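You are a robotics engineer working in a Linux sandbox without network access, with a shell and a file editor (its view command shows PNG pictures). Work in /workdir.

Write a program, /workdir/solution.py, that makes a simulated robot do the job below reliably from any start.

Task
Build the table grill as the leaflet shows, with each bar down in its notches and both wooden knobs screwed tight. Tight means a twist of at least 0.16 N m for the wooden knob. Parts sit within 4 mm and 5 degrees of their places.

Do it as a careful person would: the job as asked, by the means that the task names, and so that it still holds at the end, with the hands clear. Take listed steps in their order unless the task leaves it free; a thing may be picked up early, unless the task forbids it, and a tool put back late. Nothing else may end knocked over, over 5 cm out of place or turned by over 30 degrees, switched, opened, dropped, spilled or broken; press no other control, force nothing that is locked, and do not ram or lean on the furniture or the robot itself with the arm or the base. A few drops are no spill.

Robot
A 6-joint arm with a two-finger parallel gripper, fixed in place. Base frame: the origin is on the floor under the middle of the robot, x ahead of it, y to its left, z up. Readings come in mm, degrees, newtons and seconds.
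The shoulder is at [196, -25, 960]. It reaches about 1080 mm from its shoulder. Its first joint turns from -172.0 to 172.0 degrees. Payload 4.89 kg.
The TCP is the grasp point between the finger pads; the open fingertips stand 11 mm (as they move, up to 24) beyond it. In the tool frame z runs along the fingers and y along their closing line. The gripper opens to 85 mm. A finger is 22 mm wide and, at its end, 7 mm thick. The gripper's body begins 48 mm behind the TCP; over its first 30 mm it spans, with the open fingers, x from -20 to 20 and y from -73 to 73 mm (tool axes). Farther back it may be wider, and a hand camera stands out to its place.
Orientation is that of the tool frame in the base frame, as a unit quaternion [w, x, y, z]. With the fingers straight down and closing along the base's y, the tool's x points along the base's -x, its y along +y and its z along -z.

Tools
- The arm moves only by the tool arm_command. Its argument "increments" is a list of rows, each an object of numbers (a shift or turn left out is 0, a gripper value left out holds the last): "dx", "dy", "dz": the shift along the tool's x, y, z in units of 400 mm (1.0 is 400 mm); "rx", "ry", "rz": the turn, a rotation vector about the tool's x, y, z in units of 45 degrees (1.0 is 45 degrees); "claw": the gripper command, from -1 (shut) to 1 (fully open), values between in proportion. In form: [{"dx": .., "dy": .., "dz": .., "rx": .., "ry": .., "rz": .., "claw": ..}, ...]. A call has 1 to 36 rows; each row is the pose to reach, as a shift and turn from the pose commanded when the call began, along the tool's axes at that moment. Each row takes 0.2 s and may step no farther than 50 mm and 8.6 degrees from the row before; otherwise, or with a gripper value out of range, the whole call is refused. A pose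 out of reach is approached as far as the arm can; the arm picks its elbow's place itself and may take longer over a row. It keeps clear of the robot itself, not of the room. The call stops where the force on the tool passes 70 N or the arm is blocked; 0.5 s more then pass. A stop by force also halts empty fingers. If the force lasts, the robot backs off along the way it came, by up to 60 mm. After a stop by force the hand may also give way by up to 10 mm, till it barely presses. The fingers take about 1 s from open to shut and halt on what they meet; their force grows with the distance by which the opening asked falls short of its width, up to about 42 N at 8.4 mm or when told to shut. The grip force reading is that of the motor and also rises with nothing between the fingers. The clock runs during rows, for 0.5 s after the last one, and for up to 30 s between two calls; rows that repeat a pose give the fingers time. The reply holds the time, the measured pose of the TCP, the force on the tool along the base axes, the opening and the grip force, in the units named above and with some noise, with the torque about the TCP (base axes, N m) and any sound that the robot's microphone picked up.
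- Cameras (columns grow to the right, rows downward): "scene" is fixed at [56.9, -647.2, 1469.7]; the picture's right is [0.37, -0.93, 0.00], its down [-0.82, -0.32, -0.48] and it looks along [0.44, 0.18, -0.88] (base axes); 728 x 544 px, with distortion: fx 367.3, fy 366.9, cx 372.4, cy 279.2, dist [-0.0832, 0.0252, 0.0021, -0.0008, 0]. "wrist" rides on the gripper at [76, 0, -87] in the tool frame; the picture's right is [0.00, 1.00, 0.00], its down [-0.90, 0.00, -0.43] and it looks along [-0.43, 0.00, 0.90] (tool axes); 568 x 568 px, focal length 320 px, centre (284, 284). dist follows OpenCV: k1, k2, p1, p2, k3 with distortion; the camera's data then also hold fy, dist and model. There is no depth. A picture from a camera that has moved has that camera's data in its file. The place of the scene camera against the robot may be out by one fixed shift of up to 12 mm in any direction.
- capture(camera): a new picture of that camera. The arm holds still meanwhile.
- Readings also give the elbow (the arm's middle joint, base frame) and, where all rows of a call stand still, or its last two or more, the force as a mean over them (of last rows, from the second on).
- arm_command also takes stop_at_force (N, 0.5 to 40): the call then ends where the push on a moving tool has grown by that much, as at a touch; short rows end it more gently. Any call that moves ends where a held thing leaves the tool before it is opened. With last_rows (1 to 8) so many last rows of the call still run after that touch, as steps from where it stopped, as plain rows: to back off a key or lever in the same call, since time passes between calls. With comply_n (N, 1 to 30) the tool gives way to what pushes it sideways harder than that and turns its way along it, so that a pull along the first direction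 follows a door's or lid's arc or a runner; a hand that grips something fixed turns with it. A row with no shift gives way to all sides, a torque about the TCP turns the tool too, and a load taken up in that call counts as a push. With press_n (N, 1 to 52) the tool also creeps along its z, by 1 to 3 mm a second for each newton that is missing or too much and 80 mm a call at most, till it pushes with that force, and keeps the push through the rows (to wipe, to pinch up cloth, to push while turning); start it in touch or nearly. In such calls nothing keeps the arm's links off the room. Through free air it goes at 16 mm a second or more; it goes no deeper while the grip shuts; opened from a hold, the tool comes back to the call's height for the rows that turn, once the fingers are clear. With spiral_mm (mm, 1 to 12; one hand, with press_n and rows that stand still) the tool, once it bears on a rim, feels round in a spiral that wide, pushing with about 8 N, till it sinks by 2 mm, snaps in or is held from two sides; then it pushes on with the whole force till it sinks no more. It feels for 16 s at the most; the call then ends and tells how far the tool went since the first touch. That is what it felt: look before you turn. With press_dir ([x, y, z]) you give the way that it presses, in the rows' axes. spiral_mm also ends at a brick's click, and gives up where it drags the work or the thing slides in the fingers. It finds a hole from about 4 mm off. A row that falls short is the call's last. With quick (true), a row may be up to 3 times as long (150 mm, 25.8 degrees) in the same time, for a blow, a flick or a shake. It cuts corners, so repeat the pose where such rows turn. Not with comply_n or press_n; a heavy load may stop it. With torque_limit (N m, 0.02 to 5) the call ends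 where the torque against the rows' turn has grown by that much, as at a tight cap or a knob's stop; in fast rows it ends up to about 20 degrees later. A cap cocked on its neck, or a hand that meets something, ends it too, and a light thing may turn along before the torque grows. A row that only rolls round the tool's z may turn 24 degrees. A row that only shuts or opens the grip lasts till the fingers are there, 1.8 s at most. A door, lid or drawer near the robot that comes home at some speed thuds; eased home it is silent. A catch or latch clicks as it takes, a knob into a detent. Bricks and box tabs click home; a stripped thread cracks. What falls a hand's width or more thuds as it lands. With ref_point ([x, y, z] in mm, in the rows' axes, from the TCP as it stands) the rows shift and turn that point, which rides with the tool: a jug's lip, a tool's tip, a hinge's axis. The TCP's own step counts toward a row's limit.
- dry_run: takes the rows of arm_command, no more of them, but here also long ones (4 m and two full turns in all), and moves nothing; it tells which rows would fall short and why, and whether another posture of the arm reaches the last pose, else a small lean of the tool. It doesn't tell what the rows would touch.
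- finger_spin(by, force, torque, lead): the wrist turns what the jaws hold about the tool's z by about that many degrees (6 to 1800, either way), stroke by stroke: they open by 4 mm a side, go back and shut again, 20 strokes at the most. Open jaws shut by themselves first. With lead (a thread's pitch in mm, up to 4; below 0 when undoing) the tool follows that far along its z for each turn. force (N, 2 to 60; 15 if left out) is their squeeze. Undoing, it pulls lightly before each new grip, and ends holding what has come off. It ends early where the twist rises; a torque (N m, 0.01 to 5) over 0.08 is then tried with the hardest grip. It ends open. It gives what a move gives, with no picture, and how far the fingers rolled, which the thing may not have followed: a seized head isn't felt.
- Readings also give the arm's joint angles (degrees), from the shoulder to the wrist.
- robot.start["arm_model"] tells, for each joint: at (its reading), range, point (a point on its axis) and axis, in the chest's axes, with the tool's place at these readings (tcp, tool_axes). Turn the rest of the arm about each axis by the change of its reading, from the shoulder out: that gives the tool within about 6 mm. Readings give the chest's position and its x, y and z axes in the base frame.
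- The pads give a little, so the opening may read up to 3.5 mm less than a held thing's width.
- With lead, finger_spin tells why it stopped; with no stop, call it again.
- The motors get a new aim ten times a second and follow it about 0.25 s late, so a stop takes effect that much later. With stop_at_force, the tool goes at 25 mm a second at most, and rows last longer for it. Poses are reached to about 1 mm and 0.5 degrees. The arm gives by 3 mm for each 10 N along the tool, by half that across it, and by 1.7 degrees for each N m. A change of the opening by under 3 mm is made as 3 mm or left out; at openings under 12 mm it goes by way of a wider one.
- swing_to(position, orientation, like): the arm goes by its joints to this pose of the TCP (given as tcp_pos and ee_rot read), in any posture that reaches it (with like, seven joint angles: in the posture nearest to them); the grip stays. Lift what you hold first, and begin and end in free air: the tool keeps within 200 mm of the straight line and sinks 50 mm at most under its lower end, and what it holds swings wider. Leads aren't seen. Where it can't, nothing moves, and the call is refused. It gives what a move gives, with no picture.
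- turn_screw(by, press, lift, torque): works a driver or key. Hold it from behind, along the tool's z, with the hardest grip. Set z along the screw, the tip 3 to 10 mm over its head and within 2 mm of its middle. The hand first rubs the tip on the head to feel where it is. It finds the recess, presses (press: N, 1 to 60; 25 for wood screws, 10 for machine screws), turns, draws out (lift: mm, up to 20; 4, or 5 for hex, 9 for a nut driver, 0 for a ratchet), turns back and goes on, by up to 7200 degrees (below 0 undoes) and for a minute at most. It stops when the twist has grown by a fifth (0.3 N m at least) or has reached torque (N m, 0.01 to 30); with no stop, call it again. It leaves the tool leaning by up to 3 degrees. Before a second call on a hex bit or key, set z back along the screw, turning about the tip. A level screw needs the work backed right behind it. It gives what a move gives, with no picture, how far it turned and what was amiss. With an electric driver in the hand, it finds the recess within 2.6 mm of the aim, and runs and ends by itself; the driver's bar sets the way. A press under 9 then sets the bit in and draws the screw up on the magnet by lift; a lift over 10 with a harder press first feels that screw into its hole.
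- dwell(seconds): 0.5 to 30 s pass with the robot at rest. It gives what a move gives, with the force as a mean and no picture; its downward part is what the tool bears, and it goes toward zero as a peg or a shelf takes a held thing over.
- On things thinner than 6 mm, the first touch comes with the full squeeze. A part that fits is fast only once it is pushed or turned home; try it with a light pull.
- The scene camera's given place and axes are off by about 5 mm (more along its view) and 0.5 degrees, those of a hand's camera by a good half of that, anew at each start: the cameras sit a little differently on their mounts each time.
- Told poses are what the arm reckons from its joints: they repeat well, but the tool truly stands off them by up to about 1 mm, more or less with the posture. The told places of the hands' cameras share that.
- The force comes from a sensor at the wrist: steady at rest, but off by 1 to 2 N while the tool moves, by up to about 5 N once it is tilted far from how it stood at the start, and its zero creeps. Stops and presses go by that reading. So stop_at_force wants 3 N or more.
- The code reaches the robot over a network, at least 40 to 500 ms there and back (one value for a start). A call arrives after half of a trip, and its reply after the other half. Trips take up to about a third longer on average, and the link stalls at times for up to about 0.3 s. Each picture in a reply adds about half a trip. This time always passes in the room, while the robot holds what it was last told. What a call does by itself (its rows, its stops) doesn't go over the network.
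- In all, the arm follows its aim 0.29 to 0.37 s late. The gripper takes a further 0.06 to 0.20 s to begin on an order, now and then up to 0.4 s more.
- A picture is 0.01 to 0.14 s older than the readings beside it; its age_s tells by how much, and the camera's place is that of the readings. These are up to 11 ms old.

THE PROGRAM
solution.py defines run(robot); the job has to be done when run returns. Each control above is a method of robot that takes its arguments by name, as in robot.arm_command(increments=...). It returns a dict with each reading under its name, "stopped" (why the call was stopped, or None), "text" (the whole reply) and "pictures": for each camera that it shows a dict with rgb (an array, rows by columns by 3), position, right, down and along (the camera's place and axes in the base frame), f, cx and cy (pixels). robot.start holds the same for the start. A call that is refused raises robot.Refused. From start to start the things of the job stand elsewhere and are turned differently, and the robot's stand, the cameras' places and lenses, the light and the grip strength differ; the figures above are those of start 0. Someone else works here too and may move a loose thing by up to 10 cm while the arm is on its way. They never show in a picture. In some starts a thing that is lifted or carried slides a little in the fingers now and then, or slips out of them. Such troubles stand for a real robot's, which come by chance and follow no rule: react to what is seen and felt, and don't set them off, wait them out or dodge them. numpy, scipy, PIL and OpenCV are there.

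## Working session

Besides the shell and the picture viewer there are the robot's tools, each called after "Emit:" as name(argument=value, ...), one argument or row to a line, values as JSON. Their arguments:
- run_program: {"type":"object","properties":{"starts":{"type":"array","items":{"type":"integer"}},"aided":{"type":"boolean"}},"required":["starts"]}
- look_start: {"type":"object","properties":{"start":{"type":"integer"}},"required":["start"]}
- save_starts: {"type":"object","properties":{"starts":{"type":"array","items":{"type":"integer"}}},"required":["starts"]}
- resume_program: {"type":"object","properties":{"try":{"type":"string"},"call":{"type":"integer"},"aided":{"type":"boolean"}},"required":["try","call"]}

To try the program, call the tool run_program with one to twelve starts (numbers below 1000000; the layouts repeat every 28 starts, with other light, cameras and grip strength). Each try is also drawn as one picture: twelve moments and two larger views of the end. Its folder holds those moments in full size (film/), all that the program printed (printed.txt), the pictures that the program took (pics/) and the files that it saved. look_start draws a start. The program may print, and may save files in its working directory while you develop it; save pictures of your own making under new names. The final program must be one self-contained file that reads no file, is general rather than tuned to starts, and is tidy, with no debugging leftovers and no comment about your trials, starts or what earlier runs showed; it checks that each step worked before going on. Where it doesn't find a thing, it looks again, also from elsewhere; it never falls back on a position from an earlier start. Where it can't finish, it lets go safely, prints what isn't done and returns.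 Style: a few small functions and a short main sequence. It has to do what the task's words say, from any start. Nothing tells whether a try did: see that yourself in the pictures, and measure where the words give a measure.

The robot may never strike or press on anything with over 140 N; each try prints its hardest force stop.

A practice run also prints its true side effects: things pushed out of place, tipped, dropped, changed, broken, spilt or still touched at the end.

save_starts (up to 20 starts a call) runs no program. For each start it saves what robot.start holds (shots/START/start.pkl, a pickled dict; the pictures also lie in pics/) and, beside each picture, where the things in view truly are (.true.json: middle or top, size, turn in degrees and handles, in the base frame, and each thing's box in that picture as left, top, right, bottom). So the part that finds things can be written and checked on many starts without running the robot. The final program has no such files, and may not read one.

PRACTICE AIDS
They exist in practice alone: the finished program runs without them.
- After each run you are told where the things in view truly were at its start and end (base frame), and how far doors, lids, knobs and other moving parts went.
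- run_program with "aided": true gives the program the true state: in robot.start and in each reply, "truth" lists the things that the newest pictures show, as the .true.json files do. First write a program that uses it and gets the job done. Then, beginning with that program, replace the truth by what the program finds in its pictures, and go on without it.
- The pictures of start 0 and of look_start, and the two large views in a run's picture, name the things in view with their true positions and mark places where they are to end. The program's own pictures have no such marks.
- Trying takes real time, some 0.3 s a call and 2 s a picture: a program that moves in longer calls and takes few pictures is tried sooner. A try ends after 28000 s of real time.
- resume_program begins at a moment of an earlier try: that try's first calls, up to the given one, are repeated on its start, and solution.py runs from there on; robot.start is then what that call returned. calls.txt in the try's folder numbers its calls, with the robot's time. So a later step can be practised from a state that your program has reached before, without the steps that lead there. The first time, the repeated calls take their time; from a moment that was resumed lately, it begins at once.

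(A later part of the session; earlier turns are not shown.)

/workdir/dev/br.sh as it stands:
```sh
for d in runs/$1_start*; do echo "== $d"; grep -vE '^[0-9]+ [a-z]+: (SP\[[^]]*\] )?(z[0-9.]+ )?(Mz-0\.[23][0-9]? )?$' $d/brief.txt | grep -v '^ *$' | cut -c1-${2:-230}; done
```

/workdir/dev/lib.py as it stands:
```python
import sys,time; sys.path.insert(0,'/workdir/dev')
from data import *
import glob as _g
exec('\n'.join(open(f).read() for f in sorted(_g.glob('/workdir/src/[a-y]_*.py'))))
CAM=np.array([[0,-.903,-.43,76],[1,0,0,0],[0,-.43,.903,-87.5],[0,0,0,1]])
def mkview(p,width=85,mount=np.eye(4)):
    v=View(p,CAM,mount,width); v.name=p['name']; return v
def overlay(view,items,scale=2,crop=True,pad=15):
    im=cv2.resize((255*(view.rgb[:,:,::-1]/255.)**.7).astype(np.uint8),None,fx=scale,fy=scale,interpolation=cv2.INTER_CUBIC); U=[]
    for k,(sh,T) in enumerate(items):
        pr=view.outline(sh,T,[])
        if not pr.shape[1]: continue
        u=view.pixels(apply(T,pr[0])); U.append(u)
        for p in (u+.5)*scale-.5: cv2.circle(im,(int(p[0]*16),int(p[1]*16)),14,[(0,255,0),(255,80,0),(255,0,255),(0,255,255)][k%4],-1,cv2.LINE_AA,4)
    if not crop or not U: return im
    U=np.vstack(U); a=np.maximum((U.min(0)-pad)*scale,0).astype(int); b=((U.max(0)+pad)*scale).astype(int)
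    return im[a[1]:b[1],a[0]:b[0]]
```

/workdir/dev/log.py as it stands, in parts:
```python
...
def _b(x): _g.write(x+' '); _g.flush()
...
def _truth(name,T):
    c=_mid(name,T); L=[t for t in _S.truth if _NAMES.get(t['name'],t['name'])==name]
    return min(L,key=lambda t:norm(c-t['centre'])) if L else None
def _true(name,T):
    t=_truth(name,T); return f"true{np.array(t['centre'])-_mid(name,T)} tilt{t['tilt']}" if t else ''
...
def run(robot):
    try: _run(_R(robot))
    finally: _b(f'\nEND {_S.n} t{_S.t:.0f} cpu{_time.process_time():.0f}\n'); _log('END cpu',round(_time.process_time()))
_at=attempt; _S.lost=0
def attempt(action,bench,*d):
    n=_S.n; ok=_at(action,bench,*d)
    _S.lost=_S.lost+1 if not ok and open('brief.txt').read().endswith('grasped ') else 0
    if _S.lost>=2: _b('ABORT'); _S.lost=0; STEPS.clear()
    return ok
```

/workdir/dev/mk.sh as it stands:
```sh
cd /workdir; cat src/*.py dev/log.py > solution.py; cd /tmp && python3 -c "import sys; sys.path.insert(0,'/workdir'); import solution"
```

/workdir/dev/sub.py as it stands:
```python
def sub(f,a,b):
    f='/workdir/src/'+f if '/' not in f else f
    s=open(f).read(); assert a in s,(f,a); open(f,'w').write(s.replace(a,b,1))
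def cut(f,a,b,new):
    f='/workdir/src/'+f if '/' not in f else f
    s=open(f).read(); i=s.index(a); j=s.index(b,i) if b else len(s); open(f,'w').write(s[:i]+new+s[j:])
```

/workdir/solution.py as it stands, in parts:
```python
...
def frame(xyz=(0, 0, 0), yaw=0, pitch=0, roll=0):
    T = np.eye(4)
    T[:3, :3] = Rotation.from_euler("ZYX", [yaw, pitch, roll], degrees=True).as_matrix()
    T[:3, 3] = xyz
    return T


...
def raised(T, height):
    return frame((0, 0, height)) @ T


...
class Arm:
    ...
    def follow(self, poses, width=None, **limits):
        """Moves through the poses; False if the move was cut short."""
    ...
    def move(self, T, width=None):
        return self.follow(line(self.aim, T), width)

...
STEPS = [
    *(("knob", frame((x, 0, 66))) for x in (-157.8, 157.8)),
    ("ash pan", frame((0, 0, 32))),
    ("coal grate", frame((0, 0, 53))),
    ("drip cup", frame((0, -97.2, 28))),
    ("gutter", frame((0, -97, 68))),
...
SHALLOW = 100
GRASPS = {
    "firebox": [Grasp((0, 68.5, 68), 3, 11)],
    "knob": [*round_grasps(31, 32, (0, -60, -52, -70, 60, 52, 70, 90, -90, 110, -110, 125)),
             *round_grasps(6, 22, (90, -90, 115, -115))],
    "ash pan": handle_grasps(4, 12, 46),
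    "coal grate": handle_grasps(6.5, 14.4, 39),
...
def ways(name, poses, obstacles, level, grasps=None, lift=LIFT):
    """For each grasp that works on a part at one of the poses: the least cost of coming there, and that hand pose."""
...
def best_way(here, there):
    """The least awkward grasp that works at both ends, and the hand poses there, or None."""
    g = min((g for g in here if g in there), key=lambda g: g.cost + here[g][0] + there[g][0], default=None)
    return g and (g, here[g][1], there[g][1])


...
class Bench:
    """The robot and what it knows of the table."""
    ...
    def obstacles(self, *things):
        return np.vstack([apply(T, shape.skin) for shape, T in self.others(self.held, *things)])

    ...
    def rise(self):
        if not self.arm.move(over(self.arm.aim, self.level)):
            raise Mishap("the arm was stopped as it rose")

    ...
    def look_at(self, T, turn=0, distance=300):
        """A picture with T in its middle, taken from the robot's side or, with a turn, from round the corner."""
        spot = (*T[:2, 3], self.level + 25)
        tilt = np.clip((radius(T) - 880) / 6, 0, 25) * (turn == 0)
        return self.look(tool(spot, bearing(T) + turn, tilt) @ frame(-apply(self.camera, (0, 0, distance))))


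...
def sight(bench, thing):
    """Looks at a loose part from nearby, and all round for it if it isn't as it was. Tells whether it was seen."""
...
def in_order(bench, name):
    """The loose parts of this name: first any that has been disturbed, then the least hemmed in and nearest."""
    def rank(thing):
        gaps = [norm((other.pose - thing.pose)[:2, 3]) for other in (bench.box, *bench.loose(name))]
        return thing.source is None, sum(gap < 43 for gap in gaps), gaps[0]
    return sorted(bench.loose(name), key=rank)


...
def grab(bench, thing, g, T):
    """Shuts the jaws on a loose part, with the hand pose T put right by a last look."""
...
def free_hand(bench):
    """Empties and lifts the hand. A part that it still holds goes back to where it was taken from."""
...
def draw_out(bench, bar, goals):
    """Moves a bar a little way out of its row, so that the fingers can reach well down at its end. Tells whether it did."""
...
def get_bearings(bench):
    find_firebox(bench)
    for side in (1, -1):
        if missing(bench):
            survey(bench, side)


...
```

Emit:
run_program(
  starts=[1,7,14,16,26,2],
  aided=true,
)

```text
start 1: the program ran to its end; ended at 1203 s after 412 calls; force stops 0; side effects: none; picture: runs/032_start1/film.png
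truly, at the start (base frame, mm): grill firebox middle [877.0, 42.0, 793.0], turned 84.0 degrees; ash pan middle [736.0, 490.0, 759.0], turned 63.0 degrees; coal grate middle [1000.0, 471.0, 760.0], turned -143.0 degrees; notched comb middle [652.0, 114.0, 781.0], turned -88.0 degrees; notched comb middle [690.0, 115.0, 781.0], turned -88.0 degrees; grill bar middle [880.0, -195.0, 791.0], turned -93.0 degrees; grill bar middle [878.0, -233.0, 791.0], turned -93.0 degrees; grill bar middle [876.0, -271.0, 791.0], turned -93.0 degrees; grill bar middle [874.0, -309.0, 791.0], turned -93.0 degrees; grill bar middle [872.0, -347.0, 791.0], turned -93.0 degrees; grill bar middle [870.0, -385.0, 791.0], turned -93.0 degrees; drip cup middle [741.0, -229.0, 765.0], turned -104.0 degrees; fat gutter middle [659.0, -217.0, 759.0], turned 88.0 degrees; wooden knob middle [796.0, -458.0, 766.0], turned -7.0 degrees; wooden knob middle [713.0, -394.0, 766.0], turned -172.0 degrees; comb stand middle [671.0, 114.0, 758.0], turned -88.0 degrees
truly, at the end (base frame, mm): grill firebox middle [877.0, 41.0, 793.0], turned 84.0 degrees; ash pan middle [853.0, 44.0, 791.0], turned 84.0 degrees; coal grate middle [853.0, 42.0, 813.0], turned -96.0 degrees; notched comb middle [803.0, 49.0, 839.0], turned -96.0 degrees; notched comb middle [903.0, 39.0, 834.0], turned -96.0 degrees; grill bar middle [843.0, -50.0, 853.0], turned -96.0 degrees; grill bar middle [848.0, -13.0, 853.0], turned -96.0 degrees; grill bar middle [851.0, 25.0, 853.0], turned -96.0 degrees; grill bar middle [855.0, 63.0, 853.0], turned -96.0 degrees; grill bar middle [858.0, 101.0, 853.0], turned -96.0 degrees; grill bar middle [864.0, 138.0, 853.0], turned -96.0 degrees; fat gutter middle [950.0, 34.0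, 827.0], turned 84.0 degrees; wooden knob middle [869.0, 201.0, 839.0], turned 138.0 degrees; wooden knob middle [836.0, -114.0, 839.0], turned -129.0 degrees; comb stand middle [671.0, 114.0, 758.0], turned -88.0 degrees; leaflet middle [1134.0, 102.0, 883.0], turned -97.0 degrees
Setback: the knob has moved
Setback: the gutter didn't come up
The grill is built.

start 7: the program ran to its end; ended at 1337 s after 431 calls; force stops 0; side effects: none; picture: runs/032_start7/film.png
truly, at the start (base frame, mm): grill firebox middle [908.0, 142.0, 793.0], turned -90.0 degrees; ash pan middle [724.0, 469.0, 759.0], turned -89.0 degrees; coal grate middle [936.0, 462.0, 760.0], turned -90.0 degrees; notched comb middle [723.0, 153.0, 781.0], turned -90.0 degrees; notched comb middle [761.0, 154.0, 781.0], turned -90.0 degrees; grill bar middle [945.0, -85.0, 791.0], turned -90.0 degrees; grill bar middle [945.0, -123.0, 791.0], turned -90.0 degrees; grill bar middle [945.0, -161.0, 791.0], turned -90.0 degrees; grill bar middle [945.0, -199.0, 791.0], turned -90.0 degrees; grill bar middle [945.0, -237.0, 791.0], turned -90.0 degrees; grill bar middle [945.0, -275.0, 791.0], turned -90.0 degrees; drip cup middle [775.0, -80.0, 765.0], turned -85.0 degrees; fat gutter middle [693.0, -169.0, 759.0], turned -90.0 degrees; wooden knob middle [772.0, -235.0, 766.0], turned -2.0 degrees; wooden knob middle [699.0, -13.0, 766.0], turned -67.0 degrees
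truly, at the end (base frame, mm): grill firebox middle [890.0, 137.0, 793.0], turned -86.0 degrees; ash pan middle [915.0, 137.0, 791.0], turned -86.0 degrees; coal grate middle [914.0, 138.0, 813.0], turned -86.0 degrees; notched comb middle [964.0, 141.0, 839.0], turned 94.0 degrees; notched comb middle [864.0, 136.0, 834.0], turned 94.0 degrees; grill bar middle [914.0, 119.0, 853.0], turned -87.0 degrees; grill bar middle [917.0, 82.0, 853.0], turned -87.0 degrees; grill bar middle [920.0, 44.0, 853.0], turned -87.0 degrees; grill bar middle [912.0, 157.0, 853.0], turned -87.0 degrees; grill bar middle [909.0, 195.0, 853.0], turned -87.0 degrees; grill bar middle [906.0, 233.0, 853.0], turned -87.0 degrees; drip cup middle [817.0, 132.0, 793.0], turned -62.0 degrees; fat gutter middle [817.0, 132.0, 827.0], turned -86.0 degrees; wooden knob middle [925.0, -19.0, 839.0], turned -98.0 degrees; wooden knob middle [903.0, 296.0, 839.0], turned 151.0 degrees; comb stand middle [742.0, 154.0, 758.0], turned -89.0 degrees
The grill is built.

start 14: the program ran to its end; ended at 686 s after 146 calls; force stops 0; side effects: none; picture: runs/032_start14/film.png
truly, at the start (base frame, mm): grill firebox middle [887.0, 190.0, 793.0], turned -80.0 degrees; ash pan middle [732.0, 504.0, 759.0], turned -77.0 degrees; coal grate middle [974.0, 528.0, 760.0], turned -14.0 degrees; notched comb middle [660.0, 186.0, 781.0], turned -104.0 degrees; notched comb middle [696.0, 176.0, 781.0], turned -104.0 degrees; grill bar middle [869.0, -99.0, 791.0], turned -90.0 degrees; grill bar middle [870.0, -137.0, 791.0], turned -90.0 degrees; grill bar middle [870.0, -175.0, 791.0], turned -90.0 degrees; grill bar middle [870.0, -213.0, 791.0], turned -90.0 degrees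; grill bar middle [870.0, -251.0, 791.0], turned -90.0 degrees; grill bar middle [870.0, -289.0, 791.0], turned -90.0 degrees; drip cup middle [701.0, -34.0, 765.0], turned -123.0 degrees; fat gutter middle [636.0, -230.0, 759.0], turned -99.0 degrees; wooden knob middle [705.0, -181.0, 766.0], turned 69.0 degrees; wooden knob middle [711.0, -288.0, 766.0], turned 166.0 degrees; comb stand middle [678.0, 181.0, 758.0], turned -104.0 degrees
truly, at the end (base frame, mm): grill firebox middle [878.0, 188.0, 793.0], turned -79.0 degrees; ash pan middle [904.0, 195.0, 791.0], turned -79.0 degrees; coal grate middle [993.0, 616.0, 760.0], turned -13.0 degrees; notched comb middle [660.0, 186.0, 781.0], turned -104.0 degrees; notched comb middle [696.0, 176.0, 781.0], turned -104.0 degrees; grill bar middle [869.0, -99.0, 791.0], turned -90.0 degrees; grill bar middle [870.0, -137.0, 791.0], turned -90.0 degrees; grill bar middle [870.0, -175.0, 791.0], turned -90.0 degrees; grill bar middle [870.0, -213.0, 791.0], turned -90.0 degrees; grill bar middle [870.0, -251.0, 791.0], turned -90.0 degrees; grill bar middle [870.0, -289.0, 791.0], turned -90.0 degrees; drip cup middle [701.0, -34.0, 765.0], turned -123.0 degrees; fat gutter middle [636.0, -230.0, 759.0], turned -99.0 degrees; wooden knob middle [873.0, 348.0, 839.0], turned 137.0 degrees; wooden knob middle [932.0, 38.0, 839.0], turned -92.0 degrees; firelighter box middle [1195.0, 620.0, 805.0], turned -83.0 degrees
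Setback: the coal grate has moved
Setback: no coal grate could be found and grasped
Setback: no coal grate could be found and grasped
The grill is built.

start 16: the program ran to its end; ended at 928 s after 231 calls; force stops 0; side effects: none; picture: runs/032_start16/film.png
truly, at the start (base frame, mm): grill firebox middle [930.0, 167.0, 793.0], turned -85.0 degrees; ash pan middle [741.0, 457.0, 759.0], turned -90.0 degrees; coal grate middle [960.0, 488.0, 760.0], turned 25.0 degrees; notched comb middle [735.0, 158.0, 781.0], turned -76.0 degrees; notched comb middle [771.0, 167.0, 781.0], turned -76.0 degrees; grill bar middle [908.0, -82.0, 791.0], turned -92.0 degrees; grill bar middle [907.0, -120.0, 791.0], turned -92.0 degrees; grill bar middle [906.0, -158.0, 791.0], turned -92.0 degrees; grill bar middle [905.0, -196.0, 791.0], turned -92.0 degrees; grill bar middle [904.0, -234.0, 791.0], turned -92.0 degrees; grill bar middle [903.0, -272.0, 791.0], turned -92.0 degrees; drip cup middle [675.0, -125.0, 765.0], turned -34.0 degrees; fat gutter middle [1003.0, -403.0, 759.0], turned -3.0 degrees; wooden knob middle [709.0, -55.0, 766.0], turned -152.0 degrees; wooden knob middle [713.0, -241.0, 766.0], turned -135.0 degrees
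truly, at the end (base frame, mm): grill firebox middle [880.0, 172.0, 793.0], turned -79.0 degrees; ash pan middle [904.0, 177.0, 791.0], turned -79.0 degrees; coal grate middle [904.0, 177.0, 813.0], turned 101.0 degrees; notched comb middle [855.0, 168.0, 834.0], turned -79.0 degrees; notched comb middle [772.0, 167.0, 781.0], turned -76.0 degrees; grill bar middle [908.0, -82.0, 791.0], turned -92.0 degrees; grill bar middle [907.0, -120.0, 791.0], turned -92.0 degrees; grill bar middle [906.0, -158.0, 791.0], turned -92.0 degrees; grill bar middle [905.0, -196.0, 791.0], turned -92.0 degrees; grill bar middle [904.0, -234.0, 791.0], turned -92.0 degrees; grill bar middle [903.0, -272.0, 791.0], turned -92.0 degrees; drip cup middle [808.0, 159.0, 793.0], turned 3.0 degrees; fat gutter middle [809.0, 158.0, 827.0], turned -79.0 degrees; wooden knob middle [873.0, 332.0, 839.0], turned 147.0 degrees; wooden knob middle [934.0, 22.0, 839.0], turned 162.0 degrees; comb stand middle [754.0, 162.0, 758.0], turned -76.0 degrees
Setback: no comb could be found and grasped
Setback: no comb could be found and grasped
The grill is built.

start 26: the program ran to its end; ended at 1292 s after 444 calls; force stops 0; side effects: none; picture: runs/032_start26/film.png
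truly, at the start (base frame, mm): grill firebox middle [912.0, 174.0, 793.0], turned 91.0 degrees; ash pan middle [676.0, 412.0, 759.0], turned 76.0 degrees; coal grate middle [913.0, 549.0, 760.0], turned 145.0 degrees; notched comb middle [653.0, 115.0, 781.0], turned -74.0 degrees; notched comb middle [689.0, 125.0, 781.0], turned -74.0 degrees; grill bar middle [839.0, -100.0, 791.0], turned -79.0 degrees; grill bar middle [846.0, -138.0, 791.0], turned -79.0 degrees; grill bar middle [854.0, -175.0, 791.0], turned -79.0 degrees; grill bar middle [861.0, -212.0, 791.0], turned -79.0 degrees; grill bar middle [868.0, -250.0, 791.0], turned -79.0 degrees; grill bar middle [875.0, -287.0, 791.0], turned -79.0 degrees; drip cup middle [696.0, -140.0, 765.0], turned 106.0 degrees; fat gutter middle [615.0, -208.0, 759.0], turned -90.0 degrees; wooden knob middle [769.0, 18.0, 766.0], turned -81.0 degrees; wooden knob middle [690.0, -261.0, 766.0], turned 21.0 degrees; bar rack middle [857.0, -194.0, 775.0], turned -79.0 degrees
truly, at the end (base frame, mm): grill firebox middle [891.0, 177.0, 793.0], turned 82.0 degrees; ash pan middle [868.0, 179.0, 791.0], turned 82.0 degrees; coal grate middle [868.0, 178.0, 813.0], turned 82.0 degrees; notched comb middle [817.0, 186.0, 839.0], turned 82.0 degrees; notched comb middle [916.0, 173.0, 834.0], turned 83.0 degrees; grill bar middle [855.0, 85.0, 853.0], turned -98.0 degrees; grill bar middle [859.0, 123.0, 853.0], turned -98.0 degrees; grill bar middle [864.0, 161.0, 853.0], turned -98.0 degrees; grill bar middle [870.0, 198.0, 853.0], turned -98.0 degrees; grill bar middle [875.0, 236.0, 853.0], turned -98.0 degrees; grill bar middle [881.0, 273.0, 853.0], turned -98.0 degrees; fat gutter middle [962.0, 168.0,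 827.0], turned 82.0 degrees; wooden knob middle [846.0, 24.0, 839.0], turned -142.0 degrees; wooden knob middle [888.0, 337.0, 839.0], turned -85.0 degrees; comb stand middle [671.0, 120.0, 758.0], turned -74.0 degrees; leaflet middle [1160.0, 186.0, 883.0], turned -91.0 degrees
The grill is built.

start 2: the program ran to its end; ended at 1343 s after 451 calls; force stops 0; side effects: none; picture: runs/032_start2/film.png
truly, at the start (base frame, mm): grill firebox middle [880.0, 50.0, 793.0], turned -90.0 degrees; ash pan middle [772.0, 366.0, 759.0], turned 90.0 degrees; coal grate middle [995.0, 420.0, 760.0], turned -14.0 degrees; notched comb middle [685.0, 45.0, 781.0], turned -94.0 degrees; notched comb middle [723.0, 43.0, 781.0], turned -94.0 degrees; grill bar middle [931.0, -174.0, 791.0], turned -94.0 degrees; grill bar middle [928.0, -212.0, 791.0], turned -94.0 degrees; grill bar middle [926.0, -250.0, 791.0], turned -94.0 degrees; grill bar middle [924.0, -288.0, 791.0], turned -94.0 degrees; grill bar middle [921.0, -326.0, 791.0], turned -94.0 degrees; grill bar middle [919.0, -363.0, 791.0], turned -94.0 degrees; drip cup middle [762.0, -178.0, 765.0], turned 147.0 degrees; fat gutter middle [669.0, -231.0, 759.0], turned -87.0 degrees; wooden knob middle [780.0, -328.0, 766.0], turned 27.0 degrees; wooden knob middle [804.0, -458.0, 766.0], turned -60.0 degrees
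truly, at the end (base frame, mm): grill firebox middle [877.0, 48.0, 793.0], turned -87.0 degrees; ash pan middle [901.0, 50.0, 791.0], turned 93.0 degrees; coal grate middle [903.0, 48.0, 813.0], turned 93.0 degrees; notched comb middle [952.0, 51.0, 839.0], turned -87.0 degrees; notched comb middle [852.0, 48.0, 834.0], turned -87.0 degrees; grill bar middle [931.0, -174.0, 792.0], turned -94.0 degrees; grill bar middle [904.0, -8.0, 853.0], turned -88.0 degrees; grill bar middle [902.0, 30.0, 853.0], turned -88.0 degrees; grill bar middle [900.0, 68.0, 853.0], turned -88.0 degrees; grill bar middle [898.0, 106.0, 853.0], turned -88.0 degrees; grill bar middle [895.0, 144.0, 853.0], turned -88.0 degrees; drip cup middle [805.0, 45.0, 793.0], turned 174.0 degrees; fat gutter middle [806.0, 46.0, 827.0], turned -87.0 degrees; wooden knob middle [894.0, 207.0, 839.0], turned 135.0 degrees; wooden knob middle [910.0, -108.0, 839.0], turned -88.0 degrees; bar rack middle [925.0, -268.0, 775.0], turned -94.0 degrees
Setback: the hand met something above the bar
Setback: the hand met something above the bar
Setback: the hand met something above the bar
Setback: the hand met something above the bar
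Setback: the hand met something above the bar
Setback: the hand met something above the bar
Setback: the hand met something above the bar
Not built in: bar
```

```bash
cd /workdir; sh dev/br.sh 032 300
```

```text
== runs/032_start1
SURVEY 
62 knob: !!68 the knob has moved 
68 knob: TUM4 z71.5 Mz-0.29 
105 pan: T(2,0,5;-0) SLID49/89(1,-1,0,0,0,0) z32.8 
144 cup: SP[1.4,1.3,-0.2] z28.4 V84/90(0,0,2,-1,0,5) 
168 gutter: [177 in row 8: the held thing left the too 660,-219,946] !!177 the gutter didn't come up 
177 gutter: TUM27 T(2,-2,1;180) z68.6 
200 comb: T(2,-2,1;-0) z61.5 
219 comb: T(2,-2,2;-0) z64.0 V39/46(-1,1,0,2,6,1) V47/47(1,0,0,0,0,0) 
373 bar: T(2,0,7;5) z103.2 
END 412 t1203 cpu102
== runs/032_start14
SURVEY 
28 knob: DRAG SP[-1.5,0.6,-8.3] z73.8 Mz-0.24 
74 knob: T(-3,-2,1;-0) SLID69/80(0,-1,0,0,0,0) SP[-0.5,0.3,-7.0] z71.7 Mz-0.3 
129 grate: DETOUR !!135 the coal grate has moved 
135 grate: TUM41 DETOUR !!142 no coal grate could be found and grasped 
142 grate: DETOUR !!145 no coal grate could be found and grasped ABORT 
END 146 t686 cpu56
== runs/032_start16
SURVEY 
28 knob: DRAG SLID81/90(-2,1,-3,0,-3,0) SP[0.0,5.9,-2.4] z72.9 Mz-0.26 
74 knob: SLID79/89(-3,1,-3,-1,1,1) z74.6 Mz-0.22 
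126 grate: DETOUR SETDOWN z0.4 
140 grate: TUM81 z52.9 
182 gutter: SLID67/87(0,1,-1,0,0,0) SP[0.9,-2.6,-5.7] z67.8 
202 comb: DETOUR SP[-2.5,0.6,-0.2] z58.9 
224 comb: DETOUR !!227 no comb could be found and grasped 
227 comb: DETOUR !!230 no comb could be found and grasped ABORT 
END 231 t928 cpu102
== runs/032_start2
SURVEY 
28 knob: SLID20/79(-1,0,-7,0,-2,0) SP[-2.4,-2.8,-0.1] z75.6 Mz-0.3 
96 pan: T(2,0,3;-0) z32.9 
115 grate: T(-4,-1,2;-0) SLID66/86(-3,0,-1,0,0,0) SP[-0.1,-1.7,-15.6] z52.2 
215 bar: DETOUR z31.5 
247 bar: DETOUR z32.4 
260 bar: T(2,1,2;-0) z102.2 
279 bar: DETOUR z32.4 
311 bar: DETOUR z32.4 
343 bar: DETOUR z31.9 
356 bar: DETOUR z101.8 
377 bar: !!384 the hand met something above the bar 
384 bar: TUM77 !!395 the hand met something above the bar 
395 bar: TUM76 !!406 the hand met something above the bar 
406 bar: TUM76 !!417 the hand met something above the bar 
417 bar: TUM77 !!428 the hand met something above the bar 
428 bar: TUM77 !!439 the hand met something above the bar 
439 bar: TUM76 !!450 the hand met something above the bar 
END 451 t1343 cpu155
== runs/032_start26
SURVEY 
40 knob: DRAG DETOUR SETDOWN z16.1 
66 knob: TUM60 DETOUR SETDOWN z16.3 
84 knob: TUM62 SLID57/79(-2,-1,-2,0,-2,0) SP[0.6,0.6,-7.6] z74.9 Mz-0.31 
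254 comb: SP[-0.5,1.0,-5.3] z63.9 V46/49(-1,-1,0,0,5,-1) 
424 bar: SLID56/65(1,-1,-1,0,-2,0) z102.1 
END 444 t1292 cpu101
== runs/032_start7
SURVEY 
40 knob: DRAG DETOUR SETDOWN z15.2 
65 knob: TUM61 SP[-0.1,0.6,-7.0] z75.2 Mz-0.22 
103 knob: T(-1,-2,2;-0) z72.6 Mz-0.27 
213 comb: COST40 SP[-1.3,2.1,-4.4] z58.0 
255 bar: DETOUR z31.8 
268 bar: T(1,1,8;-2) z101.9 
287 bar: DETOUR z32.2 
319 bar: DETOUR z31.9 
392 bar: T(0,1,5;-3) z101.9 
END 431 t1337 cpu107
```

```bash
cd /workdir && export OMP_NUM_THREADS=1 OPENBLAS_NUM_THREADS=1 && grep -E "^ *(17[6-9]|18[0-9]|19[0-9]|200) " runs/032_start1/log.txt | grep -E "gutter|left" | cut -c1-150; python dev/ov.py 1 3 032_start1:181:gutter:f 032_start1:188:gutter:f 032_start1:200:gutter:f 032_start2:380:bar:f 032_start2:383:bar:f 032_start2:390:bar:f
```

```text
177  723     arm_co [ 659.5 -219.4  946.1] F [ 0.5 -0.3 -0.3] Mz 0.01 w 0.0 row 8: the held thing left th
177  723 !! MISHAP take the gutter didn't come up
177  723 build_in gutter 
180  729   fit gutter 1 10 0.35 [-13.1   6.1  -0.    0.   -0.   -1.6]  true[-30.2  -2.4  -1.3] tilt180
184  739 find gutter true[-1.1  1.7 -1.6] tilt180 cpu2
184  739   fit gutter 3 2 0.60 [-0.   0.1  0.6 -0.  -0.5 -0. ]  true[-1.1  1.6 -2.2] tilt180
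184  739 sight gutter True true[-1.1  1.6 -2.2] tilt180 cpu5
184  739 take gutter  
187  759   fit gutter 1 4 0.48 [ 0.1 -0.1  0.1  0.  -0.   0. ]  true[-1.2  1.8 -2.3] tilt180
187  759   fit gutter 4 4 0.57 [ 0.  -0.1  0.1  0.   0.  -0. ]  true[-1.1  1.7 -2.3] tilt180
193  773   fit gutter 1 0.5 0.35 [-0.2 -1.4 -0.4  0.3  0.1 -0. ] hand true[-0.4  2.  -1.8] tilt180
193  773   fit gutter 1 1.0579501256722303 0.32 [ -0.4  -0.6 -12.    0.4   0.2   0. ] hand true[ -1.2   2.3 -10.4] tilt180
197  781 inspect gutter
200  787   fit gutter 2 0.7 0.54 [ 0.8 -0.4  0.7  0.3 -0.3 -0.1]  true[-0.7  2.  -2.8] tilt180
200  787   fit gutter 2 5 0.55 [ 1.1 -0.4  0.8 -0.  -2.3 -0.1]  true[-1.   2.  -2.9] tilt180Traceback (most recent call last):
  File "/workdir/dev/ov.py", line 14, in <module>
    run,call,*rest=a.split(':'); v,s,nxt=load(run,int(call)); names=rest[0].split(',') if rest else []
                                         ~~~~^^^^^^^^^^^^^^^
  File "/workdir/dev/ov.py", line 6, in load
    S=pickle.load(open(run+'/states.pkl','rb')); s=S[call]
                                                   ~^^^^^^
KeyError: 181
```

```bash
cd /workdir && export OMP_NUM_THREADS=1 OPENBLAS_NUM_THREADS=1 && grep -E "^ *(37[7-9]|38[0-9]|39[0-5]) " runs/032_start2/log.txt | grep -E "bar|arm_co|grasp" | cut -c1-150; python dev/ov.py 0.9 3 032_start1:180::f 032_start1:187::f 032_start1:200::f 032_start2:380:bar:f 032_start2:383:bar:f 032_start2:387:rack:f
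```

```text
377 1124   fit bar 2 0.7 0.77 [-0.9 -0.2 -0.2  0.1  0.4 -0.7]  true[-1.7 -0.3 -2.1] tilt3
377 1124   fit bar 2 5 0.78 [-0.9 -0.1 -0.2  0.1  0.3 -0.7]  true[-1.8 -0.3 -2. ] tilt3
377 1124   fit bar 2 0.7 0.79 [-0.6 -0.1 -0.1  0.5  0.3 -0.8]  true[-1.  -0.4 -2.1] tilt3
377 1124   fit bar 2 5 0.78 [-0.6 -0.1 -0.2  0.4  0.4 -0.8]  true[-1.  -0.5 -2.1] tilt3
377 1124   fit bar 2 0.7 0.76 [-0.1 -0.1  0.   0.6  0.3 -0.8]  true[-1.4 -0.5 -2.3] tilt3
377 1124   fit bar 2 5 0.76 [ 0.   0.  -0.3  1.2  0.4 -0.8]  true[-1.5 -0.7 -2. ] tilt3
377 1124   fit bar 2 0.7 0.75 [-0.2  0.   0.2  0.1  0.5 -0.9]  true[-1.  -0.7 -2.4] tilt3
377 1124   fit bar 2 5 0.74 [-0.  -0.  -0.1 -0.1  0.5 -0.9]  true[-1.2 -0.6 -2.2] tilt3
377 1124   fit bar 2 0.7 0.76 [-0.6 -0.1 -0.1 -0.3  0.3 -0.8]  true[-0.7 -0.5 -2.1] tilt3
377 1124   fit bar 2 5 0.74 [-0.6 -0.2 -0.2 -1.3  0.3 -0.9]  true[-0.8 -0.3 -2.1] tilt3
377 1124 build_in bar 
380 1130   fit bar 1 10 0.72 [ 0.1 -0.1 -0.  -0.   0.   0. ]  true[-1.7 -0.5 -2.4] tilt0
380 1130 sight bar True true[-1.7 -0.5 -2.4] tilt0 cpu0
380 1130   grasp 13 w24.4 lean 10 slant -0 q6 -19
380 1130 take bar  
383 1134   fit bar 1 4 0.75 [-0.2 -0.3 -0.3 -0.  -0.  -0.1]  true[-1.5 -0.2 -2.2] tilt0
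383 1134   fit bar 2 4 0.73 [-0.  -0.2 -0.4 -0.  -0.  -0. ]  true[-1.7 -0.3 -2.1] tilt0
384 1138     arm_co stop_a=5 [ 849.6 -168.3  823.2] F [ 0.7 -0.6  0.4] Mz 0.03 w 32.4 row 13: the force on the tool
384 1138 !! MISHAP take the hand met something above the bar
384 1138 build_in bar 
387 1142   fit bar 1 10 0.75 [ 0.1 -0.2 -0.  -0.   0.  -0. ]  true[-1.8 -0.3 -1.4] tilt0
391 1154 find bar true[-1.6 -0.5 -1.4] tilt0 cpu5
391 1154   fit bar 3 2 0.77 [-0.  -0.  -0.  -0.1 -0.1 -0. ]  true[-1.6 -0.5 -1.4] tilt0
391 1154 sight bar True true[-1.6 -0.4 -1.4] tilt0 cpu9
391 1154   grasp 13 w24.4 lean 10 slant -0 q6 -19
391 1154 take bar  
394 1168   fit bar 1 4 0.72 [ 0.1  0.2 -0.3  0.   0.  -0.1]  true[-1.7 -0.6 -1.1] tilt0
394 1168   fit bar 4 4 0.74 [-0.  0. -0.  0.  0. -0.]  true[-1.6 -0.5 -1.4] tilt0
395 1172     arm_co stop_a=5 [ 850.3 -168.2  822.9] F [0.3 0.1 1.4] Mz 0.01 w 32.9 row 13: the force on the tool
395 1172 !! MISHAP take the hand met something above the bar
395 1172 build_in bar 
```

View /workdir/dev/t.png

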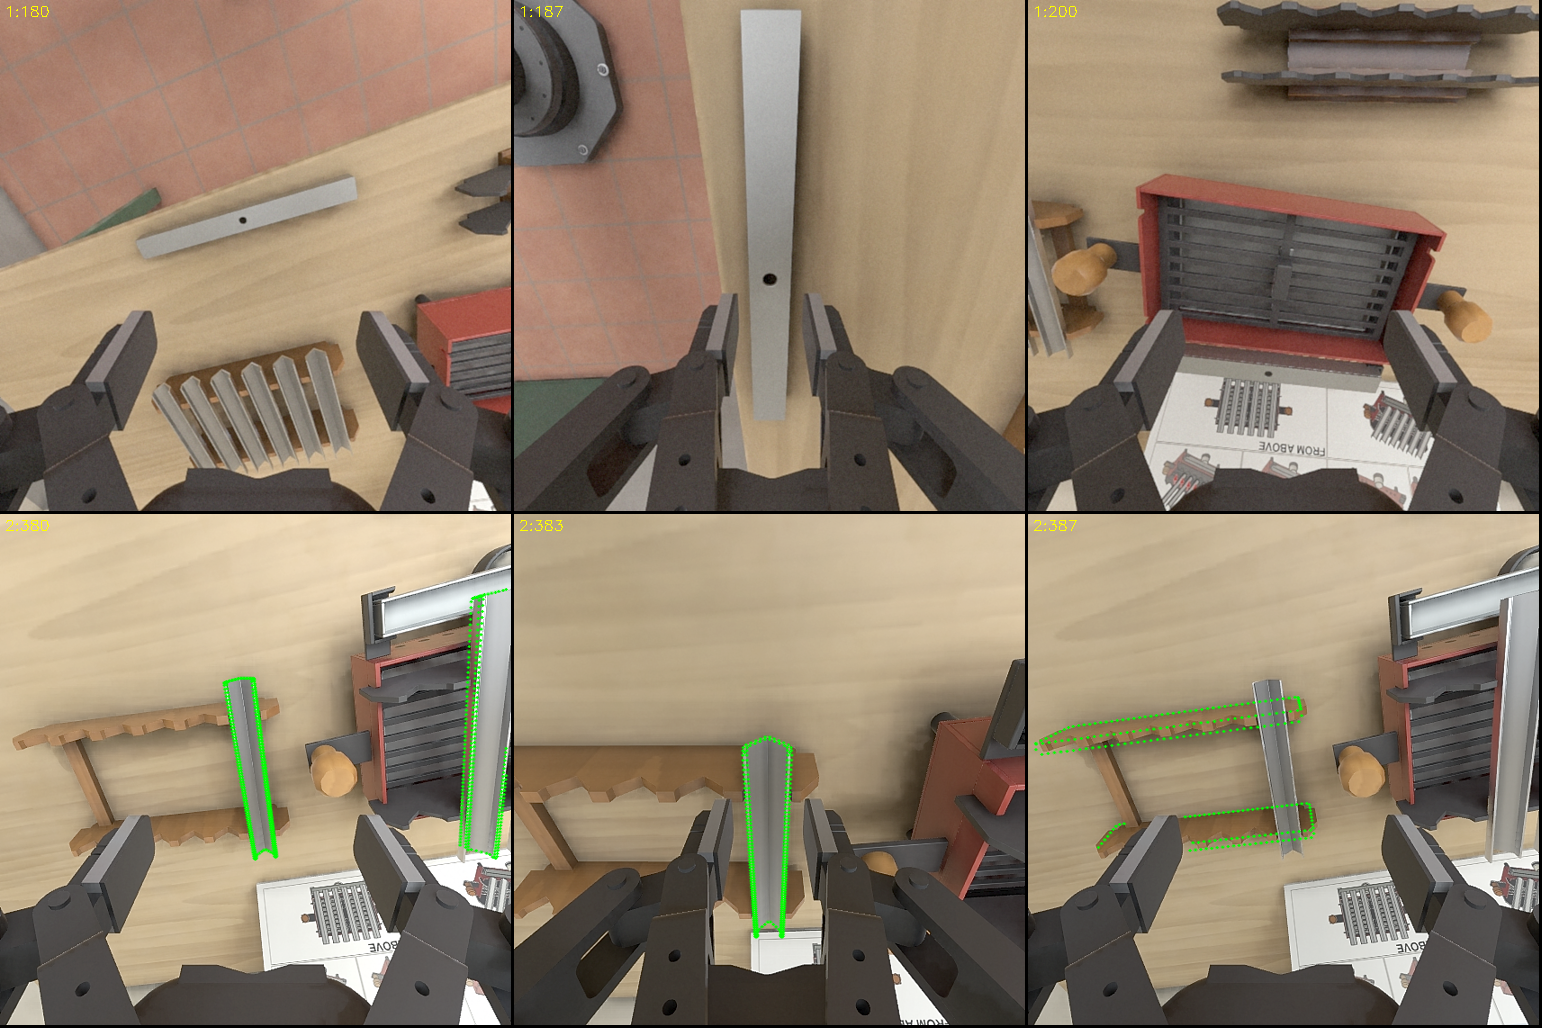

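```bash
cd /workdir && python - <<'E'
import sys; sys.path.insert(0,'dev')
from sub import *
sub('/workdir/dev/log.py',"_b('ABORT'); _S.lost=0; STEPS.clear()","_b('ABORT'); raise SystemExit")
sub('/workdir/dev/log.py',"    finally: _b(f'\\nEND","    except SystemExit: print('aborted')\n    finally: _b(f'\\nEND")
E
cat > dev/drops.py <<'E'
def _run(robot):
    b=Bench(robot); get_bearings(b); arm=b.arm; rng=np.random.default_rng(int(abs(b.box.pose[0,3])*1000)); out=[]
    for name in ('drip cup','knob','gutter','comb','bar','bar','comb'):
        try:
            free_hand(b); L=in_order(b,name)
            if not L: continue
            t=L[0] if name!='bar' or not any(o[0]=='bar' for o in out) else max(L,key=lambda t:norm((t.pose-out[-1][1])[:2,3]))
            if not sight(b,t): continue
            G=[g for g in GRASPS[name] if g.cost<SHALLOW][:18]
            if name=='bar':
                draw_out(b,t,{g:(0,) for g in G}); b.rise(); sight(b,t)
            W=ways(name,[t.pose],b.obstacles(t),b.level,G)
            if not W: continue
            g,T,_=best_way(W,W); grab(b,t,g,T); h=rng.uniform(40,150)
            P=raised(arm.aim,h)@frame(pitch=rng.uniform(-5,5),roll=rng.uniform(-8,8)); arm.move(P)
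            arm.follow([raised(P,20),raised(P,40)],g.width+20); b.held=None; t.pose=t.source; b.rise()
            ks=[]
            for turn in (0,-80,80): b.look_at(t.source,turn); ks.append(_S.n)
            tr=_truth(name,t.source); _b(f'\n{name} h{h:.0f} {ks} '+_true(name,t.source)); out.append((name,t.source,ks,b.things.index(t))); b.things.remove(t)
            _pickle.dump(out,open('drops.pkl','wb'))
        except Mishap: pass
E
sh dev/mk.sh; cat dev/drops.py >> solution.py
```

```text
(no output)
```

Emit:
run_program(
  starts=[0,12,5,22],
  aided=true,
)

```text
start 0: the program ran to its end; ended at 313 s after 155 calls; force stops 0; side effects: grill bar5 was dropped, not set down; grill bar0 was dropped, not set down; grill comb0 was dropped, not set down; picture: runs/033_start0/film.png
truly, at the start (base frame, mm): grill firebox middle [802.0, -349.0, 793.0], turned -122.0 degrees; ash pan middle [959.0, -25.0, 759.0], turned -107.0 degrees; coal grate middle [1116.0, -149.0, 760.0], turned 52.0 degrees; notched comb middle [638.0, -214.0, 781.0], turned -142.0 degrees; notched comb middle [662.0, -244.0, 781.0], turned -142.0 degrees; grill bar middle [654.0, -610.0, 791.0], turned -135.0 degrees; grill bar middle [627.0, -637.0, 791.0], turned -135.0 degrees; grill bar middle [601.0, -664.0, 791.0], turned -135.0 degrees; grill bar middle [574.0, -691.0, 791.0], turned -135.0 degrees; grill bar middle [547.0, -718.0, 791.0], turned -135.0 degrees; grill bar middle [520.0, -745.0, 791.0], turned -135.0 degrees; drip cup middle [506.0, -425.0, 765.0], turned -46.0 degrees; fat gutter middle [399.0, -425.0, 759.0], turned -139.0 degrees; wooden knob middle [501.0, -311.0, 766.0], turned 128.0 degrees; wooden knob middle [417.0, -604.0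, 766.0], turned -41.0 degrees
truly, at the end (base frame, mm): grill firebox middle [802.0, -349.0, 793.0], turned -122.0 degrees; ash pan middle [959.0, -25.0, 759.0], turned -107.0 degrees; coal grate middle [1116.0, -149.0, 760.0], turned 52.0 degrees; notched comb middle [636.0, -209.0, 792.0], turned -142.0 degrees; notched comb middle [679.0, -280.0, 755.0], turned -142.0 degrees; grill bar middle [623.0, -586.0, 785.0], turned -145.0 degrees; grill bar middle [627.0, -638.0, 791.0], turned -135.0 degrees; grill bar middle [600.0, -665.0, 791.0], turned -135.0 degrees; grill bar middle [573.0, -692.0, 791.0], turned -135.0 degrees; grill bar middle [547.0, -719.0, 791.0], turned -135.0 degrees; grill bar middle [495.0, -721.0, 791.0], turned -135.0 degrees; drip cup middle [573.0, -455.0, 768.0], turned -114.0 degrees; fat gutter middle [385.0, -409.0, 761.0], turned -141.0 degrees; wooden knob middle [501.0, -311.0, 766.0], turned 128.0 degrees; wooden knob middle [417.0, -604.0, 766.0], turned -41.0 degrees; comb stand middle [650.0, -229.0, 758.0], turned -142.0 degrees

start 12: the program ran to its end; ended at 353 s after 169 calls; force stops 0; side effects: grill comb0 on the floor; picture: runs/033_start12/film.png
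truly, at the start (base frame, mm): grill firebox middle [715.0, 209.0, 793.0], turned -87.0 degrees; ash pan middle [603.0, 598.0, 759.0], turned 102.0 degrees; coal grate middle [864.0, 537.0, 760.0], turned 157.0 degrees; notched comb middle [522.0, 154.0, 781.0], turned -87.0 degrees; notched comb middle [560.0, 155.0, 781.0], turned -87.0 degrees; grill bar middle [840.0, -72.0, 791.0], turned -94.0 degrees; grill bar middle [837.0, -110.0, 791.0], turned -94.0 degrees; grill bar middle [834.0, -148.0, 791.0], turned -94.0 degrees; grill bar middle [831.0, -186.0, 791.0], turned -94.0 degrees; grill bar middle [829.0, -224.0, 791.0], turned -94.0 degrees; grill bar middle [826.0, -262.0, 791.0], turned -94.0 degrees; drip cup middle [863.0, 119.0, 765.0], turned 139.0 degrees; fat gutter middle [527.0, -126.0, 759.0], turned -83.0 degrees; wooden knob middle [683.0, -105.0, 766.0], turned -37.0 degrees; wooden knob middle [654.0, -226.0, 766.0], turned -126.0 degrees; comb stand middle [541.0, 154.0, 758.0], turned -87.0 degrees
truly, at the end (base frame, mm):

start 5: the program ran to its end; ended at 391 s after 169 calls; force stops 0; side effects: grill comb0 on the floor; grill comb0 was dropped, not set down; grill comb1 was dropped, not set down; grill bar5 was dropped, not set down; picture: runs/033_start5/film.png
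truly, at the start (base frame, mm): grill firebox middle [789.0, 195.0, 793.0], turned -91.0 degrees; ash pan middle [704.0, 575.0, 759.0], turned 78.0 degrees; coal grate middle [896.0, 568.0, 760.0], turned -75.0 degrees; notched comb middle [597.0, 247.0, 781.0], turned -77.0 degrees; notched comb middle [634.0, 255.0, 781.0], turned -77.0 degrees; grill bar middle [908.0, -69.0, 791.0], turned -93.0 degrees; grill bar middle [906.0, -107.0, 791.0], turned -93.0 degrees; grill bar middle [904.0, -145.0, 791.0], turned -93.0 degrees; grill bar middle [902.0, -183.0, 791.0], turned -93.0 degrees; grill bar middle [900.0, -221.0, 791.0], turned -93.0 degrees; grill bar middle [899.0, -259.0, 791.0], turned -93.0 degrees; drip cup middle [926.0, 99.0, 765.0], turned 86.0 degrees; fat gutter middle [629.0, -63.0, 759.0], turned -108.0 degrees; wooden knob middle [596.0, -244.0, 766.0], turned 130.0 degrees; wooden knob middle [680.0, -219.0, 766.0], turned 161.0 degrees
truly, at the end (base frame, mm): grill firebox middle [789.0, 195.0, 793.0], turned -91.0 degrees; ash pan middle [704.0, 575.0, 759.0], turned 78.0 degrees; coal grate middle [896.0, 568.0, 760.0], turned -75.0 degrees; notched comb middle [320.0, -133.0, 2.0], turned 106.0 degrees; notched comb middle [689.0, 265.0, 755.0], turned -67.0 degrees; grill bar middle [866.0, -66.0, 787.0], turned -92.0 degrees; grill bar middle [907.0, -106.0, 791.0], turned -93.0 degrees; grill bar middle [905.0, -144.0, 791.0], turned -93.0 degrees; grill bar middle [903.0, -182.0, 791.0], turned -93.0 degrees; grill bar middle [900.0, -220.0, 791.0], turned -93.0 degrees; drip cup middle [936.0, 98.0, 765.0], turned 84.0 degrees; fat gutter middle [647.0, -70.0, 759.0], turned -101.0 degrees; wooden knob middle [604.0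, -282.0, 766.0], turned -68.0 degrees; wooden knob middle [585.0, -210.0, 766.0], turned -110.0 degrees; comb stand middle [634.0, 249.0, 758.0], turned -69.0 degrees

start 22: the program crashed; ended at 327 s after 145 calls; force stops 0; side effects: grill bar5 is still touched; picture: runs/033_start22/film.png
truly, at the start (base frame, mm): grill firebox middle [854.0, 249.0, 793.0], turned -99.0 degrees; ash pan middle [649.0, 634.0, 759.0], turned 98.0 degrees; coal grate middle [910.0, 633.0, 760.0], turned 165.0 degrees; notched comb middle [604.0, 239.0, 781.0], turned -102.0 degrees; notched comb middle [641.0, 231.0, 781.0], turned -102.0 degrees; grill bar middle [806.0, 9.0, 791.0], turned -85.0 degrees; grill bar middle [809.0, -29.0, 791.0], turned -85.0 degrees; grill bar middle [813.0, -67.0, 791.0], turned -85.0 degrees; grill bar middle [816.0, -105.0, 791.0], turned -85.0 degrees; grill bar middle [819.0, -143.0, 791.0], turned -85.0 degrees; grill bar middle [822.0, -181.0, 791.0], turned -85.0 degrees; drip cup middle [659.0, 29.0, 765.0], turned -18.0 degrees; fat gutter middle [592.0, -94.0, 759.0], turned -92.0 degrees; wooden knob middle [645.0, -49.0, 772.0], turned -88.0 degrees; wooden knob middle [874.0, -307.0, 766.0], turned 8.0 degrees; bar rack middle [814.0, -86.0, 775.0], turned -85.0 degrees
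truly, at the end (base frame, mm): grill firebox middle [854.0, 249.0, 793.0], turned -99.0 degrees; ash pan middle [649.0, 634.0, 759.0], turned 98.0 degrees; coal grate middle [910.0, 633.0, 760.0], turned 165.0 degrees; notched comb middle [600.0, 240.0, 781.0], turned -103.0 degrees; notched comb middle [618.0, 256.0, 778.0], turned -103.0 degrees; grill bar middle [846.0, 7.0, 785.0], turned -75.0 degrees; grill bar middle [809.0, -30.0, 791.0], turned -85.0 degrees; grill bar middle [812.0, -68.0, 791.0], turned -85.0 degrees; grill bar middle [815.0, -106.0, 791.0], turned -85.0 degrees; grill bar middle [819.0, -144.0, 791.0], turned -85.0 degrees; grill bar middle [847.0, -178.0, 890.0], turned -86.0 degrees; drip cup middle [700.0, 3.0, 765.0], turned -28.0 degrees; fat gutter middle [579.0, -88.0, 759.0], turned -91.0 degrees; wooden knob middle [652.0, -90.0, 766.0], turned 169.0 degrees; wooden knob middle [874.0, -307.0, 766.0], turned 8.0 degrees; bar rack middle [814.0, -87.0, 775.0], turned -85.0 degrees
Traceback (most recent call last):
  File "solution.py", line 1303, in run
    try: _run(_R(robot))
         ~~~~^^^^^^^^^^^
  File "solution.py", line 1327, in _run
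    arm.follow([raised(P,20),raised(P,40)],g.width+20); b.held=None; t.pose=t.source; b.rise()
    ~~~~~~~~~~^^^^^^^^^^^^^^^^^^^^^^^^^^^^^^^^^^^^^^^^
  File "solution.py", line 290, in follow
    reply = self.robot.arm_command(increments=rows, **limits)
  File "solution.py", line 1218, in call
    r=fn(**a); _S.n+=1; _S.t=r.get('time',_S.t)
Refused: row 1 steps farther than a row can; nothing moved
```

```bash
cd /workdir; sh dev/br.sh 033 130
```

```text
== runs/033_start0
SURVEY [38 heard: thud] 
drip cup h108 [41, 43, 45] true[ 68.  -29.9   2.5] tilt90 
gutter h76 [61, 63, 65] true[-13.7  16.7   2.3] tilt90 
comb h63 [78, 80, 82] true[-23.2  31.2   0.7] tilt0 z33.1 
bar h129 [106, 108, 110] true[-9.1  6.8 -5. ] tilt18 z32.7 
bar h111 [134, 136, 138] true[-3.4  5.  -0.8] tilt0 [148 heard: thud] 
comb h144 [151, 153, 155] true[-1.5  5.9 11.1] tilt0 
END 155 t313 cpu38
== runs/033_start12
SURVEY [38 heard: thud] 
drip cup h125 [41, 43, 45] true[ 17.2 163.4  -1.1] tilt0 
knob h57 [58, 60, 62]  
gutter h100 [75, 77, 79]  
comb h52 [92, 94, 96]  z32.9 
bar h41 [120, 122, 124]  z32.7 
bar h85 [148, 150, 152]  [163 heard: thud, thud] 
comb h99 [165, 167, 169]  
END 169 t353 cpu42
== runs/033_start22
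SURVEY [38 heard: thud] 
drip cup h148 [41, 43, 45] true[ 41.4 -25.5  -1.9] tilt0 [55 heard: thud] 
knob h92 [58, 60, 62] true[  7.2 -40.9  -7.3] tilt90 
gutter h89 [75, 77, 79] true[-11.6   6.3  -2.1] tilt0 
comb h96 [92, 94, 96] true[-22.2  25.7  -4.4] tilt34 z32.3 
bar h135 [120, 122, 124] true[12.1 -2.6 -7.4] tilt18 z31.9 [144 out of reach, approached as far as the arm can: row 3 (row 3] 
END 144 t327 cpu42
== runs/033_start5
SURVEY 
drip cup h89 [41, 43, 45] true[11.8 -1.6 -0.9] tilt0 [55 heard: thud] 
knob h131 [58, 60, 62] true[-87.4  30.5   0.4] tilt90 
gutter h71 [75, 77, 79] true[18.5 -7.9 -0.5] tilt0 [89 heard: thud] 
comb h150 [92, 94, 96] true[ 27.4   4.2 -20.1] tilt112 z32.0 
bar h82 [120, 122, 124] true[-13.6   1.2  -4.2] tilt13 z31.5 
bar h108 [148, 150, 152] true[-6.9 -0.3 -5.5] tilt13 [162 heard: thud] [163 heard: thud] 
comb h70 [165, 167, 169] true[ 93.7  17.7 -26.3] tilt96 
END 169 t390 cpu40
```

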